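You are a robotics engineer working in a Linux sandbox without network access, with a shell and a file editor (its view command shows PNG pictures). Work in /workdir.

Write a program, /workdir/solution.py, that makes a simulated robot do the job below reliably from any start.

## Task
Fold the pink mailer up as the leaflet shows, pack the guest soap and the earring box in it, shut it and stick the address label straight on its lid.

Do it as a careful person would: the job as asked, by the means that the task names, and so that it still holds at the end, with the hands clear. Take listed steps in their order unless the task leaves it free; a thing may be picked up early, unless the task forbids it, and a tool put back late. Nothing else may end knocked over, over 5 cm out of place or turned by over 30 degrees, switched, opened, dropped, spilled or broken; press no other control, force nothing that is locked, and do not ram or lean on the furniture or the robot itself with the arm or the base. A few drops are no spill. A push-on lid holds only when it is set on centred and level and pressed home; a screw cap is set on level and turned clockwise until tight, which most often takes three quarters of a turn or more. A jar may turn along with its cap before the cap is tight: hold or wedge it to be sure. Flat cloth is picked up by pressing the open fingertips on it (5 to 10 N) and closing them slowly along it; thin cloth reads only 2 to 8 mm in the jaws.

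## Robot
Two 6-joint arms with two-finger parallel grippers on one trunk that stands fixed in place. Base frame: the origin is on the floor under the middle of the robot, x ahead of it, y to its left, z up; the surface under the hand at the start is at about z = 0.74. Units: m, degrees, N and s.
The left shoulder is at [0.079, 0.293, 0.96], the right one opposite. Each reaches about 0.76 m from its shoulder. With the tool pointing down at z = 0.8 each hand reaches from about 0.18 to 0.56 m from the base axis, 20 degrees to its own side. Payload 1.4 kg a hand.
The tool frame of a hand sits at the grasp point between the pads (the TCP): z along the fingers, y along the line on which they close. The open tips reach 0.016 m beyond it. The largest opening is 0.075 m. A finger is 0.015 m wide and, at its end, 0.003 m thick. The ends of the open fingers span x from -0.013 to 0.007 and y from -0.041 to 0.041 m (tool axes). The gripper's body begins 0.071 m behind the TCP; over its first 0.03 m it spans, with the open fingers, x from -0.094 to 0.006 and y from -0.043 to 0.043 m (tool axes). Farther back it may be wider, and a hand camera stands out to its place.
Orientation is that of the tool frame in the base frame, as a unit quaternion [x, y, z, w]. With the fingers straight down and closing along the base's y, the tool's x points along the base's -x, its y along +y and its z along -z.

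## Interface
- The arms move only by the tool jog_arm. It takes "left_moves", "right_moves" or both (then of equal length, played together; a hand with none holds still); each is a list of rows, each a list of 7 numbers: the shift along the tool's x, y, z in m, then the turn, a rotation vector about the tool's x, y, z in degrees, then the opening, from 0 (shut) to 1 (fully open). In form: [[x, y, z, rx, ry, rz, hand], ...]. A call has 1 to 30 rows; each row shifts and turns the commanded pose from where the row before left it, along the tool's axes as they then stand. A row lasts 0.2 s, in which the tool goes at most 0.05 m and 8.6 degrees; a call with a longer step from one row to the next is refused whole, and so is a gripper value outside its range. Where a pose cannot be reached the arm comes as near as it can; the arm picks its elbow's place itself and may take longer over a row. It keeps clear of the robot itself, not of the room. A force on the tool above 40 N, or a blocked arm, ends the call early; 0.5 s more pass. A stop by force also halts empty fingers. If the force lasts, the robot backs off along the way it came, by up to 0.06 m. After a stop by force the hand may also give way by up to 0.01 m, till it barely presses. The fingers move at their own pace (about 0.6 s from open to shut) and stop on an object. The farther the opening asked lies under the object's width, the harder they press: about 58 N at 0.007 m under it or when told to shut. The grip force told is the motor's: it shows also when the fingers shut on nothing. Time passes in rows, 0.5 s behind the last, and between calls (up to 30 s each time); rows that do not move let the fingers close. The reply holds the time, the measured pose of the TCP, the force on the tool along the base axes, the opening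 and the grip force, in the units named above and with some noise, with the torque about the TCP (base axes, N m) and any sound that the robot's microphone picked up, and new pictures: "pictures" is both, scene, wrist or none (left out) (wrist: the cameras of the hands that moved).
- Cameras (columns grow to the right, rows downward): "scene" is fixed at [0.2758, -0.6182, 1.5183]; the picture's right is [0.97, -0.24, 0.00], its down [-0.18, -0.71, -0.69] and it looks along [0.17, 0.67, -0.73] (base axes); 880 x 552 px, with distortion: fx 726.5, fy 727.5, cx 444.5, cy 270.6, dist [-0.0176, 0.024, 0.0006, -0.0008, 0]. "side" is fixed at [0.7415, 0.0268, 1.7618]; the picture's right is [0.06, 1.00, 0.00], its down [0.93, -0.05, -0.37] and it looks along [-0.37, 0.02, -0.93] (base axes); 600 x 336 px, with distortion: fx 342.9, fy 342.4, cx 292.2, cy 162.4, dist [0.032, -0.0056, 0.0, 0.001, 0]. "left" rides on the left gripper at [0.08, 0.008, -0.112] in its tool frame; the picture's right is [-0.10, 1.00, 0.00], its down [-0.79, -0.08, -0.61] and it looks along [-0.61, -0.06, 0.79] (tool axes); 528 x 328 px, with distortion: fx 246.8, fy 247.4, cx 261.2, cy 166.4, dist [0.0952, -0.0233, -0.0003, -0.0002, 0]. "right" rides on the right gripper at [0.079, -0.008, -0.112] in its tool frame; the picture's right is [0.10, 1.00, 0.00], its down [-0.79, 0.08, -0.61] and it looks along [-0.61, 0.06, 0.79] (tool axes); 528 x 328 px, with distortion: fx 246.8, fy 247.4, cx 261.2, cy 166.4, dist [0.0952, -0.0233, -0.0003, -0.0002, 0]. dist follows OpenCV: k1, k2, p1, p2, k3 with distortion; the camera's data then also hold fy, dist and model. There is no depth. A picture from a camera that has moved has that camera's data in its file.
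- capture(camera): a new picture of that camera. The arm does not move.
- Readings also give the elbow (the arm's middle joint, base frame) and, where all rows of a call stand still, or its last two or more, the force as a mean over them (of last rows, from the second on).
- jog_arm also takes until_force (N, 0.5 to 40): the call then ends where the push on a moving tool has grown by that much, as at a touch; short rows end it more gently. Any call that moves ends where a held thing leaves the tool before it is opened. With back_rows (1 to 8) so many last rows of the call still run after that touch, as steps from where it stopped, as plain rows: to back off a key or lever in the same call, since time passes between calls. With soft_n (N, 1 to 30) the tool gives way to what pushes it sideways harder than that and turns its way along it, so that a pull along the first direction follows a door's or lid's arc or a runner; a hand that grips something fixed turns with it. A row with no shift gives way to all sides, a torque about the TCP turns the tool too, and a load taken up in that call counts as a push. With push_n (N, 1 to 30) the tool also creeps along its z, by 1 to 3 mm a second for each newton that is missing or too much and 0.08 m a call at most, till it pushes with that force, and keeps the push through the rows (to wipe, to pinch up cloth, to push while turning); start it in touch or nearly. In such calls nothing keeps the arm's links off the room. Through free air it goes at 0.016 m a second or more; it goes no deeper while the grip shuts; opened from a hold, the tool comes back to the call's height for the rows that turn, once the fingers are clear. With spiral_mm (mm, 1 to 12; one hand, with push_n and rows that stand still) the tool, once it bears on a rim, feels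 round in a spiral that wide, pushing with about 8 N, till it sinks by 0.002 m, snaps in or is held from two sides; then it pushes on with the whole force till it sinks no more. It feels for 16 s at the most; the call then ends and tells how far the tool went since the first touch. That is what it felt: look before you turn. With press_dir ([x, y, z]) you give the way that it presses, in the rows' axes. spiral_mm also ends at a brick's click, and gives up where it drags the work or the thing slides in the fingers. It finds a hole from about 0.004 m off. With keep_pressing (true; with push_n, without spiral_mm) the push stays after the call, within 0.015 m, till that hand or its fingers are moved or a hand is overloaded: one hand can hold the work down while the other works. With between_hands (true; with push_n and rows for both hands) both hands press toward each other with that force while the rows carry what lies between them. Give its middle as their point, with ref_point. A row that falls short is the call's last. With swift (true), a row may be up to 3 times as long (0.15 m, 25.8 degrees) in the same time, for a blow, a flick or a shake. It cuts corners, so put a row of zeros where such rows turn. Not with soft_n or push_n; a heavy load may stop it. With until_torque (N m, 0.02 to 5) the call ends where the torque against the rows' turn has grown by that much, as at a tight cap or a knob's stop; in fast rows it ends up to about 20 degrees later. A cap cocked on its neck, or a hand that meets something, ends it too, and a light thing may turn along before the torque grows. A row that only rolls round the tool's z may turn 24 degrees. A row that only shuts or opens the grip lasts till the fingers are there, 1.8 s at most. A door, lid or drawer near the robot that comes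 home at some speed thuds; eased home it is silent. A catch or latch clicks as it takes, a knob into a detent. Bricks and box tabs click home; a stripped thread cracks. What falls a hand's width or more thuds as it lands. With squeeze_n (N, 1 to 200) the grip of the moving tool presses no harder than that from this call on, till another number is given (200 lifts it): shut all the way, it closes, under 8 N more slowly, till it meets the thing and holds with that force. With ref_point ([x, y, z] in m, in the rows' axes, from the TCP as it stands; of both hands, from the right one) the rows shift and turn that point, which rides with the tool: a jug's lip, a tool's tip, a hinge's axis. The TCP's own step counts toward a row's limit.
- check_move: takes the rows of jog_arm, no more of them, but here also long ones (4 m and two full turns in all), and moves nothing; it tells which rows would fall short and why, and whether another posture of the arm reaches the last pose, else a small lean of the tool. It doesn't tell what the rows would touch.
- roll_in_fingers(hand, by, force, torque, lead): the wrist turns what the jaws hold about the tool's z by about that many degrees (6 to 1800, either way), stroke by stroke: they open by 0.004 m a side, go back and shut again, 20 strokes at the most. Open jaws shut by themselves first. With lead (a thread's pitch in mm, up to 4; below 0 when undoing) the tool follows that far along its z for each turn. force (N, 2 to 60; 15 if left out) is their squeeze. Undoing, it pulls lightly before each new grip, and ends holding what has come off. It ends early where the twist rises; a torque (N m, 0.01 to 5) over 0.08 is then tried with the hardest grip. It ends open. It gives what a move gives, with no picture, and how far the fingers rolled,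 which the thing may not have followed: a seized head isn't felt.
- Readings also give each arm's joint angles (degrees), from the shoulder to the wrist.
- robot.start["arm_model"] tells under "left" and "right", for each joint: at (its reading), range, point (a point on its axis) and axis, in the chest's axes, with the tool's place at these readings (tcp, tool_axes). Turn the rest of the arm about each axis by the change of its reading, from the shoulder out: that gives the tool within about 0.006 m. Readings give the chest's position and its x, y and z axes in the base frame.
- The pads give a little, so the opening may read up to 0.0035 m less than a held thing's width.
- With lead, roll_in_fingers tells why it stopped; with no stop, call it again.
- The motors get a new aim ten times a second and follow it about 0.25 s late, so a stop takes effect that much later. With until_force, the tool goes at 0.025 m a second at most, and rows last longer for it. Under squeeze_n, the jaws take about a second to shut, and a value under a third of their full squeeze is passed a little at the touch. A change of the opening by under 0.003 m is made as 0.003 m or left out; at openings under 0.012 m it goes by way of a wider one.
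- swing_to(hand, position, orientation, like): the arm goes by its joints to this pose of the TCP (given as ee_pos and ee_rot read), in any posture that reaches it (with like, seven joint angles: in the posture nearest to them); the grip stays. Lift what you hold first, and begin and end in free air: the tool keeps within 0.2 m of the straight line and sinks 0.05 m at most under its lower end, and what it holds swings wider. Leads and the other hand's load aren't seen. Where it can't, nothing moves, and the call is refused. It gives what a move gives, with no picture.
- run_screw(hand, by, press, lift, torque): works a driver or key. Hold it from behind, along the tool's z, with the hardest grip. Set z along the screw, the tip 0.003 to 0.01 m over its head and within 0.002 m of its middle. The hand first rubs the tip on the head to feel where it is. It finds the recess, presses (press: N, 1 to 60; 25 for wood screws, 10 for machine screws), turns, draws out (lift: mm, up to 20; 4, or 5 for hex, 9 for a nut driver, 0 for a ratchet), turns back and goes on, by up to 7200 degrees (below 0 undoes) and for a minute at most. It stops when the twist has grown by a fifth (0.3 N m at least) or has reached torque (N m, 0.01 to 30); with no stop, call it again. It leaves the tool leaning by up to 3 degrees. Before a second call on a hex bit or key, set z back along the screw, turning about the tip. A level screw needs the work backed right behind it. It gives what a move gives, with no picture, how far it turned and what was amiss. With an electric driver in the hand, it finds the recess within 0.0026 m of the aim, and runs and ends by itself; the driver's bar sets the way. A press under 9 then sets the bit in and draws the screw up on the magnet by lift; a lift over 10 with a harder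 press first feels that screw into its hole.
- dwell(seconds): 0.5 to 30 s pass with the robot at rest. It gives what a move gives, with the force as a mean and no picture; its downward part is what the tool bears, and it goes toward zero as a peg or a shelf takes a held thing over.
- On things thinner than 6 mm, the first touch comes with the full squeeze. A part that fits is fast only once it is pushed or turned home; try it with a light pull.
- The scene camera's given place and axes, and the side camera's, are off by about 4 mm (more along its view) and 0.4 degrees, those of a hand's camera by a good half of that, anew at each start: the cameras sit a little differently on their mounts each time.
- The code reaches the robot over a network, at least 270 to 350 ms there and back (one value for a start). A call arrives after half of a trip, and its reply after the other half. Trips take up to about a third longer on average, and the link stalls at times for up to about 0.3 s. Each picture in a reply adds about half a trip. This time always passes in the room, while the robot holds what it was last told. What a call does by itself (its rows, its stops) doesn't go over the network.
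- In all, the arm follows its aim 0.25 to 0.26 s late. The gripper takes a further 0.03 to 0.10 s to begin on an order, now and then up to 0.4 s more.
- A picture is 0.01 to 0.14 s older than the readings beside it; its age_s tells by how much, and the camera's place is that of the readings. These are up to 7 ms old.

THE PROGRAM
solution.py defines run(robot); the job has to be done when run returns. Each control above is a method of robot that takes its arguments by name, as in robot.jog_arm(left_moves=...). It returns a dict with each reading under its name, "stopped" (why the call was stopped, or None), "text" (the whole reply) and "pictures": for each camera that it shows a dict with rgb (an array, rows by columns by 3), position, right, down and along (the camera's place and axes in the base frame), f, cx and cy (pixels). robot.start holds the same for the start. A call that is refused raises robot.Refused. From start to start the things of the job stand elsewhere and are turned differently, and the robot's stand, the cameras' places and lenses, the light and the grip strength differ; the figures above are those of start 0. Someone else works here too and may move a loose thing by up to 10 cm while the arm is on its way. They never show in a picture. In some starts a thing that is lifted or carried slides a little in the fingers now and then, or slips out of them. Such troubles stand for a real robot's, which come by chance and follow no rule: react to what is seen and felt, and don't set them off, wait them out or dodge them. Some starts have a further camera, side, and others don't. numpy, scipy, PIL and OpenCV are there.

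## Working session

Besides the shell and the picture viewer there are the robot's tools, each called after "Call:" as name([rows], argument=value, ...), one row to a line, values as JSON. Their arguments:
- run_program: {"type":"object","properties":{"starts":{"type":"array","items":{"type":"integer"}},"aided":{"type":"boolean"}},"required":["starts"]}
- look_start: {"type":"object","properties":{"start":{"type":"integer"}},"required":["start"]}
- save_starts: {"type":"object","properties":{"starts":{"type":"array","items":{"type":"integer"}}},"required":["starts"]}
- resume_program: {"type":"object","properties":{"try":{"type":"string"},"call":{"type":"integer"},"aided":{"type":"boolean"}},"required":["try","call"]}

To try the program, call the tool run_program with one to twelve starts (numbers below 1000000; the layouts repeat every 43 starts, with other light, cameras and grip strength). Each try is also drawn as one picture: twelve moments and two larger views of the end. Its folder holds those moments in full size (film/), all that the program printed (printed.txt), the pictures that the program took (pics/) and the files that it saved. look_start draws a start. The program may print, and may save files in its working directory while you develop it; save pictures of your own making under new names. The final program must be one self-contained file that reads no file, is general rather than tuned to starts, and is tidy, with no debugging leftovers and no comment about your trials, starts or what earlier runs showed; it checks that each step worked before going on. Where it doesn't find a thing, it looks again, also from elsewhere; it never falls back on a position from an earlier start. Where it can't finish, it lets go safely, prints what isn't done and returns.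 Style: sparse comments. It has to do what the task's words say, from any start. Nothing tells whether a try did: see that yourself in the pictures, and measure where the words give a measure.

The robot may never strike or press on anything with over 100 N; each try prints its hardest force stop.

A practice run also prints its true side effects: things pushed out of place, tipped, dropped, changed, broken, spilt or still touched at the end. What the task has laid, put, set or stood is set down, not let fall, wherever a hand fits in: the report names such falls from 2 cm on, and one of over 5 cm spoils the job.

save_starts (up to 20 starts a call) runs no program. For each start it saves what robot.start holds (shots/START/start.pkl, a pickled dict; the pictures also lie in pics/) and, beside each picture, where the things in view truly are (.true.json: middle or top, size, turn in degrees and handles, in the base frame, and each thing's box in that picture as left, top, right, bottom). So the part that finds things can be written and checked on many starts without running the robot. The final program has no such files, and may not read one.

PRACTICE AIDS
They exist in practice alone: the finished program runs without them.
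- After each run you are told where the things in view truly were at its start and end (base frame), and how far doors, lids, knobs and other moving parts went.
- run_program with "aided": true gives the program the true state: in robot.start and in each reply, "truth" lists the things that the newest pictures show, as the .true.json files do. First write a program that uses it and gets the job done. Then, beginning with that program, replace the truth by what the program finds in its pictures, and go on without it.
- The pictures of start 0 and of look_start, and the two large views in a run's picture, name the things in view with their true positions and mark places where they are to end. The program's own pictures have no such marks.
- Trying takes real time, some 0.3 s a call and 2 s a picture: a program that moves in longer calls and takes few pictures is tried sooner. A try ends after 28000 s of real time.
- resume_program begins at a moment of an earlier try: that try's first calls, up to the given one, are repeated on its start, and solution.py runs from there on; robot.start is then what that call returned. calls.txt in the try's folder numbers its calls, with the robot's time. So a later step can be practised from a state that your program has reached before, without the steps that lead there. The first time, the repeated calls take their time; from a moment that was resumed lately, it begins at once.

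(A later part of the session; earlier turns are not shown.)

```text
truly, at the start (base frame, m): pink mailer middle [0.292, 0.095, 0.741], turned -88.0 degrees; guest soap middle [0.449, 0.282, 0.749], turned -14.0 degrees; pink mailer inside top [0.296, 0.095, 0.743], turned -88.0 degrees; earring box middle [0.393, 0.404, 0.749], turned 20.0 degrees; address label middle [0.536, -0.273, 0.815], turned -125.0 degrees; pink mailer right outer wall middle [0.295, -0.029, 0.741], turned to -0.0 degrees (shut 90.0, open 0.0); pink mailer right front ear middle [0.214, -0.02, 0.741], turned to -0.0 degrees (shut 90.0, open 0.0); pink mailer right wall top middle [0.296, -0.063, 0.741], turned to -0.0 degrees (shut 90.0, open 0.0); pink mailer right inner wall middle [0.297, -0.096, 0.741], turned to -0.0 degrees (shut 90.0, open 0.0); pink mailer right back ear middle [0.375, -0.015, 0.741], turned to 0.0 degrees (shut 90.0, open 0.0); pink mailer front wall middle [0.21, 0.093, 0.741], turned to 0.0 degrees (shut 90.0, open 0.0); pink mailer back wall middle [0.374, 0.097, 0.741], turned to -0.0 degrees (shut 90.0, open 0.0); pink mailer left inner wall middle [0.286, 0.286, 0.741], turned to -0.0 degrees (shut 90.0, open 0.0); pink mailer left wall top middle [0.287, 0.253, 0.741], turned to -0.0 degrees (shut 90.0, open 0.0); pink mailer left outer wall middle [0.288, 0.219, 0.741], turned to -0.0 degrees (shut 90.0, open 0.0); pink mailer right lid wing middle [0.457, -0.005, 0.741], turned to 0.0 degrees (shut 90.0, open 0.0)
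truly, at the end (base frame, m): pink mailer middle [0.457, 0.041, 0.741], turned -89.0 degrees; guest soap middle [0.453, 0.082, 0.752], turned 1.0 degrees; earring box middle [0.459, 0.018, 0.752], turned 89.0 degrees; address label middle [0.456, 0.016, 0.802], turned -89.0 degrees; pink mailer left wall top middle [0.456, 0.131, 0.803], turned to 80.7 degrees (shut 90.0, open 0.0); pink mailer right wall top middle [0.458, -0.049, 0.802], turned to 93.8 degrees (shut 90.0, open 0.0); pink mailer left front ear middle [0.427, 0.131, 0.771], turned to 89.7 degrees (shut 90.0, open 0.0); pink mailer right front ear middle [0.429, -0.049, 0.771], turned to 89.6 degrees (shut 90.0, open 0.0); pink mailer left outer wall middle [0.456, 0.135, 0.772], turned to 89.6 degrees (shut 90.0, open 0.0); pink mailer left inner wall middle [0.456, 0.128, 0.774], turned to 98.6 degrees (shut 90.0, open 0.0); pink mailer left lid wing middle [0.458, 0.119, 0.778], turned to 101.3 degrees (shut 90.0, open 0.0); pink mailer right outer wall middle [0.458, -0.052, 0.772], turned to 89.6 degrees (shut 90.0, open 0.0); pink mailer right inner wall middle [0.458, -0.045, 0.772], turned to 85.5 degrees (shut 90.0, open 0.0); pink mailer right lid wing middle [0.459, -0.036, 0.778], turned to 103.1 degrees (shut 90.0, open 0.0); pink mailer left back ear middle [0.484, 0.132, 0.77], turned to 89.5 degrees (shut 90.0, open 0.0); pink mailer right back ear middle [0.486, -0.049, 0.77], turned to 89.5 degrees (shut 90.0, open 0.0)
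truly, parts that move: pink mailer right outer wall turns from 90 (shut) to 0 (open) degrees: -0 at the start, -0 to 90.4 on the way, 89.6 at the end; pink mailer right front ear turns from 90 (shut) to 0 (open) degrees: -0 at the start, -27.9 to 172 on the way, 89.6 at the end; pink mailer right wall top turns from 90 (shut) to 0 (open) degrees: -0 at the start, -0.1 to 99.1 on the way, 93.8 at the end; pink mailer right inner wall turns from 90 (shut) to 0 (open) degrees: -0 at the start, -0 to 110.5 on the way, 85.5 at the end; pink mailer right back ear turns from 90 (shut) to 0 (open) degrees: 0 at the start, 0 to 172 on the way, 89.5 at the end; pink mailer front wall turns from 90 (shut) to 0 (open) degrees: 0 at the start, 0 to 146.9 on the way, 89.3 at the end; pink mailer back wall turns from 90 (shut) to 0 (open) degrees: -0 at the start, -0 to 92.7 on the way, 91.2 at the end; pink mailer left inner wall turns from 90 (shut) to 0 (open) degrees: -0 at the start, -0 to 110.6 on the way, 98.6 at the end

start 198: the program ran to its end; ended at 907 s after 290 calls; force stops 0; side effects: none; picture: runs/060_start198/film.png
truly, at the start (base frame, m): pink mailer middle [0.469, -0.067, 0.741], turned 64.0 degrees; guest soap middle [0.632, 0.288, 0.749], turned -138.0 degrees; pink mailer inside top [0.466, -0.065, 0.743], turned 64.0 degrees; earring box middle [0.535, 0.263, 0.749], turned 6.0 degrees; address label middle [0.416, -0.362, 0.815], turned -65.0 degrees; pink mailer left back ear middle [0.348, -0.133, 0.741], turned to 0.0 degrees (shut 90.0, open 0.0); pink mailer left lid wing middle [0.277, -0.09, 0.741], turned to -0.0 degrees (shut 90.0, open 0.0); pink mailer right lid wing middle [0.368, 0.098, 0.741], turned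 to 0.0 degrees (shut 90.0, open 0.0); pink mailer left outer wall middle [0.415, -0.178, 0.741], turned to -0.0 degrees (shut 90.0, open 0.0); pink mailer back wall middle [0.395, -0.031, 0.741], turned to -0.0 degrees (shut 90.0, open 0.0); pink mailer left wall top middle [0.401, -0.209, 0.741], turned to 0.0 degrees (shut 90.0, open 0.0); pink mailer lid middle [0.323, 0.004, 0.741], turned to -0.0 degrees (shut 90.0, open 0.0); pink mailer left inner wall middle [0.386, -0.238, 0.741], turned to 0.0 degrees (shut 90.0, open 0.0); pink mailer right back ear middle [0.445, 0.07, 0.741], turned to 0.0 degrees (shut 90.0, open 0.0); pink mailer tuck flap middle [0.254, 0.037, 0.741], turned to -0.0 degrees (shut 90.0, open 0.0); pink mailer left front ear middle [0.493, -0.203, 0.741], turned to -0.0 degrees (shut 90.0, open 0.0)
truly, at the end (base frame, m): pink mailer middle [0.431, 0.01, 0.741], turned -29.0 degrees; guest soap middle [0.405, 0.026, 0.752], turned -117.0 degrees; pink mailer inside top [0.433, 0.013, 0.743], turned -29.0 degrees; address label middle [0.446, -0.005, 0.802], turned -34.0 degrees; pink mailer left wall top middle [0.353, 0.054, 0.803], turned to 82.1 degrees (shut 90.0, open 0.0); pink mailer left back ear middle [0.367, 0.079, 0.77], turned to 89.5 degrees (shut 90.0, open 0.0); pink mailer left lid wing middle [0.364, 0.049, 0.778], turned to 100.9 degrees (shut 90.0, open 0.0); pink mailer left outer wall middle [0.35, 0.056, 0.772], turned to 89.6 degrees (shut 90.0, open 0.0); pink mailer front wall middle [0.406, -0.035, 0.772], turned to 89.3 degrees (shut 90.0, open 0.0); pink mailer left inner wall middle [0.356, 0.052, 0.774], turned to 97.2 degrees (shut 90.0, open 0.0); pink mailer tuck flap middle [0.408, -0.033, 0.771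], turned to 88.1 degrees (shut 90.0, open 0.0); pink mailer left front ear middle [0.338, 0.028, 0.771], turned to 89.5 degrees (shut 90.0, open 0.0); pink mailer lid middle [0.432, 0.01, 0.8], turned to 91.5 degrees (shut 90.0, open 0.0); pink mailer back wall middle [0.456, 0.054, 0.772], turned to 91.2 degrees (shut 90.0, open 0.0); pink mailer right front ear middle [0.496, -0.06, 0.771], turned to 89.4 degrees (shut 90.0, open 0.0); label feeder middle [0.461, -0.341, 0.777], turned -65.0 degrees
truly, parts that move: pink mailer left back ear turns from 90 (shut) to 0 (open) degrees: 0 at the start, 0 to 172 on the way, 89.5 at the end; pink mailer left lid wing turns from 90 (shut) to 0 (open) degrees: -0 at the start, -0 to 172 on the way, 100.9 at the end; pink mailer right lid wing turns from 90 (shut) to 0 (open) degrees: 0 at the start, -0.3 to 172 on the way, 103.1 at the end; pink mailer left outer wall turns from 90 (shut) to 0 (open) degrees: -0 at the start, -0 to 90.4 on the way, 89.6 at the end; pink mailer back wall turns from 90 (shut) to 0 (open) degrees: -0 at the start, -0 to 92.7 on the way, 91.2 at the end; pink mailer left wall top turns from 90 (shut) to 0 (open) degrees: 0 at the start, -0.1 to 98.9 on the way, 82.1 at the end; pink mailer lid turns from 90 (shut) to 0 (open) degrees: -0 at the start, -3 to 91.5 on the way, 91.5 at the end; pink mailer left inner wall turns from 90 (shut) to 0 (open) degrees: 0 at the start, 0 to 110.1 on the way, 97.2 at the end

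start 199: the program ran to its end; ended at 815 s after 257 calls; force stops 0; side effects: none; picture: runs/060_start199/film.png
truly, at the start (base frame, m): pink mailer middle [0.324, 0.085, 0.741], turned -127.0 degrees; guest soap middle [0.275, 0.401, 0.749], turned 61.0 degrees; pink mailer inside top [0.327, 0.083, 0.743], turned -127.0 degrees; earring box middle [0.39, 0.354, 0.749], turned -108.0 degrees; address label middle [0.452, -0.251, 0.815], turned -107.0 degrees; pink mailer left front ear middle [0.328, 0.223, 0.741], turned to -0.0 degrees (shut 90.0, open 0.0); pink mailer right outer wall middle [0.249, -0.014, 0.741], turned to -0.0 degrees (shut 90.0, open 0.0); pink mailer right wall top middle [0.228, -0.041, 0.741], turned to -0.0 degrees (shut 90.0, open 0.0); pink mailer right back ear middle [0.32, -0.053, 0.741], turned to 0.0 degrees (shut 90.0, open 0.0); pink mailer right inner wall middle [0.208, -0.067, 0.741], turned to -0.0 degrees (shut 90.0, open 0.0); pink mailer left outer wall middle [0.399, 0.184, 0.741], turned to -0.0 degrees (shut 90.0, open 0.0); pink mailer right front ear middle [0.192, 0.044, 0.741], turned to -0.0 degrees (shut 90.0, open 0.0); pink mailer left wall top middle [0.42, 0.211, 0.741], turned to -0.0 degrees (shut 90.0, open 0.0); pink mailer front wall middle [0.259, 0.134, 0.741], turned to 0.0 degrees (shut 90.0, open 0.0); pink mailer left inner wall middle [0.44, 0.237, 0.741], turned to -0.0 degrees (shut 90.0, open 0.0); pink mailer right lid wing middle [0.39, -0.096, 0.741], turned to 0.0 degrees (shut 90.0, open 0.0)
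truly, at the end (base frame, m): pink mailer middle [0.453, 0.049, 0.741], turned -76.0 degrees; guest soap middle [0.445, 0.084, 0.752], turned 15.0 degrees; address label middle [0.459, 0.024, 0.802], turned -77.0 degrees; pink mailer left wall top middle [0.432, 0.137, 0.803], turned to 81.8 degrees (shut 90.0, open 0.0); pink mailer right wall top middle [0.474, -0.039, 0.802], turned to 93.1 degrees (shut 90.0, open 0.0); pink mailer left outer wall middle [0.431, 0.14, 0.772], turned to 89.6 degrees (shut 90.0, open 0.0); pink mailer left front ear middle [0.404, 0.13, 0.771], turned to 89.5 degrees (shut 90.0, open 0.0); pink mailer left inner wall middle [0.433, 0.133, 0.774], turned to 97.4 degrees (shut 90.0, open 0.0); pink mailer right front ear middle [0.446, -0.046, 0.771], turned to 89.4 degrees (shut 90.0, open 0.0); pink mailer left lid wing middle [0.436, 0.125, 0.778], turned to 101.2 degrees (shut 90.0, open 0.0); pink mailer left back ear middle [0.46, 0.143, 0.77], turned to 89.5 degrees (shut 90.0, open 0.0); pink mailer right outer wall middle [0.475, -0.042, 0.772], turned to 89.6 degrees (shut 90.0, open 0.0); pink mailer right lid wing middle [0.473, -0.026, 0.778], turned to 102.9 degrees (shut 90.0, open 0.0); pink mailer right inner wall middle [0.474, -0.035, 0.772], turned to 86.3 degrees (shut 90.0, open 0.0); pink mailer right back ear middle [0.502, -0.032, 0.77], turned to 89.5 degrees (shut 90.0, open 0.0); label feeder middle [0.5, -0.266, 0.777], turned -107.0 degrees
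truly, parts that move: pink mailer left front ear turns from 90 (shut) to 0 (open) degrees: -0 at the start, -23.7 to 172 on the way, 89.5 at the end; pink mailer right outer wall turns from 90 (shut) to 0 (open) degrees: -0 at the start, -0 to 90.5 on the way, 89.6 at the end; pink mailer right wall top turns from 90 (shut) to 0 (open) degrees: -0 at the start, -0 to 99.2 on the way, 93.1 at the end; pink mailer right back ear turns from 90 (shut) to 0 (open) degrees: 0 at the start, 0 to 172 on the way, 89.5 at the end; pink mailer right inner wall turns from 90 (shut) to 0 (open) degrees: -0 at the start, -0 to 109.6 on the way, 86.3 at the end; pink mailer left outer wall turns from 90 (shut) to 0 (open) degrees: -0 at the start, -0 to 90.4 on the way, 89.6 at the end; pink mailer right front ear turns from 90 (shut) to 0 (open) degrees: -0 at the start, -23.7 to 172 on the way, 89.4 at the end; pink mailer left wall top turns from 90 (shut) to 0 (open) degrees: -0 at the start, -0.1 to 99.2 on the way, 81.8 at the end

start 200: the program ran to its end; ended at 776 s after 242 calls; force stops 0; side effects: none; picture: runs/060_start200/film.png
truly, at the start (base frame, m): pink mailer middle [0.344, -0.091, 0.741], turned -38.0 degrees; guest soap middle [0.411, 0.238, 0.749], turned 111.0 degrees; pink mailer inside top [0.347, -0.088, 0.743], turned -38.0 degrees; earring box middle [0.421, 0.36, 0.749], turned 49.0 degrees; address label middle [0.372, -0.416, 0.815], turned -95.0 degrees; pink mailer left lid wing middle [0.363, 0.101, 0.741], turned to 0.0 degrees (shut 90.0, open 0.0); pink mailer left back ear middle [0.306, 0.042, 0.741], turned to 0.0 degrees (shut 90.0, open 0.0); pink mailer left wall top middle [0.22, 0.007, 0.741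], turned to -0.0 degrees (shut 90.0, open 0.0); pink mailer lid middle [0.445, 0.037, 0.741], turned to -0.0 degrees (shut 90.0, open 0.0); pink mailer left outer wall middle [0.247, -0.014, 0.741], turned to -0.0 degrees (shut 90.0, open 0.0); pink mailer left inner wall middle [0.195, 0.028, 0.741], turned to -0.0 degrees (shut 90.0, open 0.0); pink mailer left front ear middle [0.206, -0.084, 0.741], turned to -0.0 degrees (shut 90.0, open 0.0); pink mailer back wall middle [0.395, -0.026, 0.741], turned to -0.0 degrees (shut 90.0, open 0.0); pink mailer front wall middle [0.293, -0.155, 0.741], turned to 0.0 degrees (shut 90.0, open 0.0); pink mailer tuck flap middle [0.493, 0.097, 0.741], turned to -0.0 degrees (shut 90.0, open 0.0); pink mailer right front ear middle [0.382, -0.224, 0.741], turned to -0.0 degrees (shut 90.0, open 0.0)
truly, at the end (base frame, m): pink mailer middle [0.431, 0.002, 0.741], turned -56.0 degrees; pink mailer inside top [0.434, 0.004, 0.743], turned -56.0 degrees; earring box middle [0.447, -0.022, 0.752], turned 123.0 degrees; address label middle [0.442, -0.016, 0.802], turned -56.0 degrees; pink mailer left wall top middle [0.38, 0.077, 0.803], turned to 81.9 degrees (shut 90.0, open 0.0); pink mailer left back ear middle [0.404, 0.093, 0.77], turned to 89.5 degrees (shut 90.0, open 0.0); pink mailer left outer wall middle [0.378, 0.079, 0.772], turned to 89.6 degrees (shut 90.0, open 0.0); pink mailer left inner wall middle [0.382, 0.074, 0.774], turned to 97.3 degrees (shut 90.0, open 0.0); pink mailer left lid wing middle [0.388, 0.067, 0.778], turned to 100.9 degrees (shut 90.0, open 0.0); pink mailer left front ear middle [0.356, 0.06, 0.771], turned to 89.6 degrees (shut 90.0, open 0.0); pink mailer right wall top middle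 [0.482, -0.072, 0.802], turned to 93.7 degrees (shut 90.0, open 0.0); pink mailer front wall middle [0.388, -0.027, 0.772], turned to 89.3 degrees (shut 90.0, open 0.0); pink mailer tuck flap middle [0.39, -0.025, 0.771], turned to 88.1 degrees (shut 90.0, open 0.0); pink mailer right lid wing middle [0.475, -0.061, 0.778], turned to 103.2 degrees (shut 90.0, open 0.0); pink mailer right outer wall middle [0.484, -0.075, 0.772], turned to 89.6 degrees (shut 90.0, open 0.0); pink mailer right inner wall middle [0.48, -0.069, 0.772], turned to 85.6 degrees (shut 90.0, open 0.0)
truly, parts that move: pink mailer left lid wing turns from 90 (shut) to 0 (open) degrees: 0 at the start, -0.1 to 172 on the way, 100.9 at the end; pink mailer left back ear turns from 90 (shut) to 0 (open) degrees: 0 at the start, 0 to 172 on the way, 89.5 at the end; pink mailer left wall top turns from 90 (shut) to 0 (open) degrees: -0 at the start, -0 to 99.4 on the way, 81.9 at the end; pink mailer lid turns from 90 (shut) to 0 (open) degrees: -0 at the start, -4.2 to 91.5 on the way, 91.5 at the end; pink mailer left outer wall turns from 90 (shut) to 0 (open) degrees: -0 at the start, -0 to 90.4 on the way, 89.6 at the end; pink mailer left inner wall turns from 90 (shut) to 0 (open) degrees: -0 at the start, -0 to 111.4 on the way, 97.3 at the end; pink mailer left front ear turns from 90 (shut) to 0 (open) degrees: -0 at the start, -29.8 to 172 on the way, 89.6 at the end; pink mailer back wall turns from 90 (shut) to 0 (open) degrees: -0 at the start, -0 to 92.7 on the way, 91.2 at the end
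```

```bash
cd /workdir; ls runs | tail -15; for d in runs/060_*; do echo == $d; grep -E "TROUBLE|FAILED|Error|label fit" $d/log.txt | cut -c1-200; done
```

```text
059_start193
059_start194
060_start184
060_start186
060_start187
060_start188
060_start192
060_start193
060_start195
060_start196
060_start197
060_start198
060_start199
060_start200
zz
== runs/060_start184
   label fit [ 2.  -5.6 -1.3] true [ 2.  -2.9 -0.1]
   label fit [ 2.  -5.6 -1.3] true [ 2.  -2.9 -0.1]
== runs/060_start186
TROUBLE the earring box slipped out of the fingers ['bring_blank:1111', 'park:952', 'put:931', 'bear:925']
TROUBLE a wing did not fold ['fold_wings:772', 'hold_lid:691', 'fold_wing:767']
   label fit [-3.1 -1.4  0.4] true [-0.6 -0.1  0.4]
   label fit [-3.1 -1.4  0.4] true [-0.6 -0.1  0.4]
== runs/060_start187
   label fit [ 2.5 -2.6  0.1] true [ 3.3 -3.5  1.4]
   label fit [ 2.5 -2.6  0.1] true [ 3.3 -3.5  1.4]
== runs/060_start188
TROUBLE the front wall did not come up ['fold_front:443']
TROUBLE stopped in row 5 (left hand): the force on the tool passed its limit at 52 N (the readings are from after the  ['build_walls:663', 'first_side:656', 'relock_side:640', 'lock_side:632']
TROUBLE build walls failed: stopped in row 5 (left hand): the force on the tool passed its limit at 52 N (the readings ['make_walls:1232', 'until:1186']
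## FAILED make_walls
TROUBLE stopped in row 7 (right hand): the force on the tool passed its limit at 54 N (the readings are from after the ['build_walls:663', 'first_side:649', 'trim_back:542', 'watch:248']
TROUBLE a side wall did not come up ['build_walls:669', 'astride_side:603', 'roll_side:593']
TROUBLE build walls failed: a side wall did not come up ['make_walls:1232', 'until:1186']
## FAILED make_walls
== runs/060_start192
   label fit [-1.8 -4.5 -0.1] true [-2.   0.5 -1.2]
   label fit [-1.8 -4.5 -0.1] true [-2.   0.5 -1.2]
== runs/060_start193
TROUBLE the mailer is not to be seen ['arrange:1215', 'until:1184', 'clear:319', 'locate:43']
## FAILED arrange
   label fit [-0.2 -5.6  0.7] true [ 1.9 -2.8 -0.5]
   label fit [-0.2 -5.6  0.7] true [ 1.9 -2.8 -0.5]
== runs/060_start195
TROUBLE the guest soap slipped out of the fingers ['pack:963', 'lay_in:972', 'bear:925', 'run:261']
TROUBLE fold tuck failed: it did not take ['shut:1252', 'crease:1189', 'until:1186']
## FAILED shut
TROUBLE fold tuck failed: it did not take ['shut:1252', 'crease:1189', 'until:1186']
## FAILED shut
== runs/060_start196
   label fit [ 4.5 -6.  -1.2] true [ 4.6 -0.5 -0.7]
   label fit [ 4.5 -6.  -1.2] true [ 4.6 -0.5 -0.7]
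== runs/060_start197
   label fit [ 8.   0.9 -1.2] true [5.9 0.7 0.2]
   label fit [ 8.   0.9 -1.2] true [5.9 0.7 0.2]
== runs/060_start198
TROUBLE a wing did not fold ['fold_wings:772', 'hold_lid:691', 'fold_wing:767']
   label fit [-1.6 -5.7 -5.5] true [ 1.  -6.4 -4.9]
   label fit [-1.6 -5.7 -5.5] true [ 1.  -6.4 -4.9]
TROUBLE the label is 6 mm off and turned by -6 degrees ['label:1374']
## FAILED label
   label fit [-0.7 -4.8 -5.7] true [ 1.  -6.9 -5. ]
   label fit [-0.7 -4.8 -5.7] true [ 1.  -6.9 -5. ]
TROUBLE the label is 5 mm off and turned by -6 degrees ['label:1374']
## FAILED label
== runs/060_start199
   label fit [ 8.2 -1.  -0.9] true [ 6.6  0.1 -0.6]
   label fit [ 8.2 -1.  -0.9] true [ 6.6  0.1 -0.6]
== runs/060_start200
   label fit [ 1.8 -3.  -1.2] true [ 4.3 -0.2 -1.2]
   label fit [ 1.8 -3.  -1.2] true [ 4.3 -0.2 -1.2]
```

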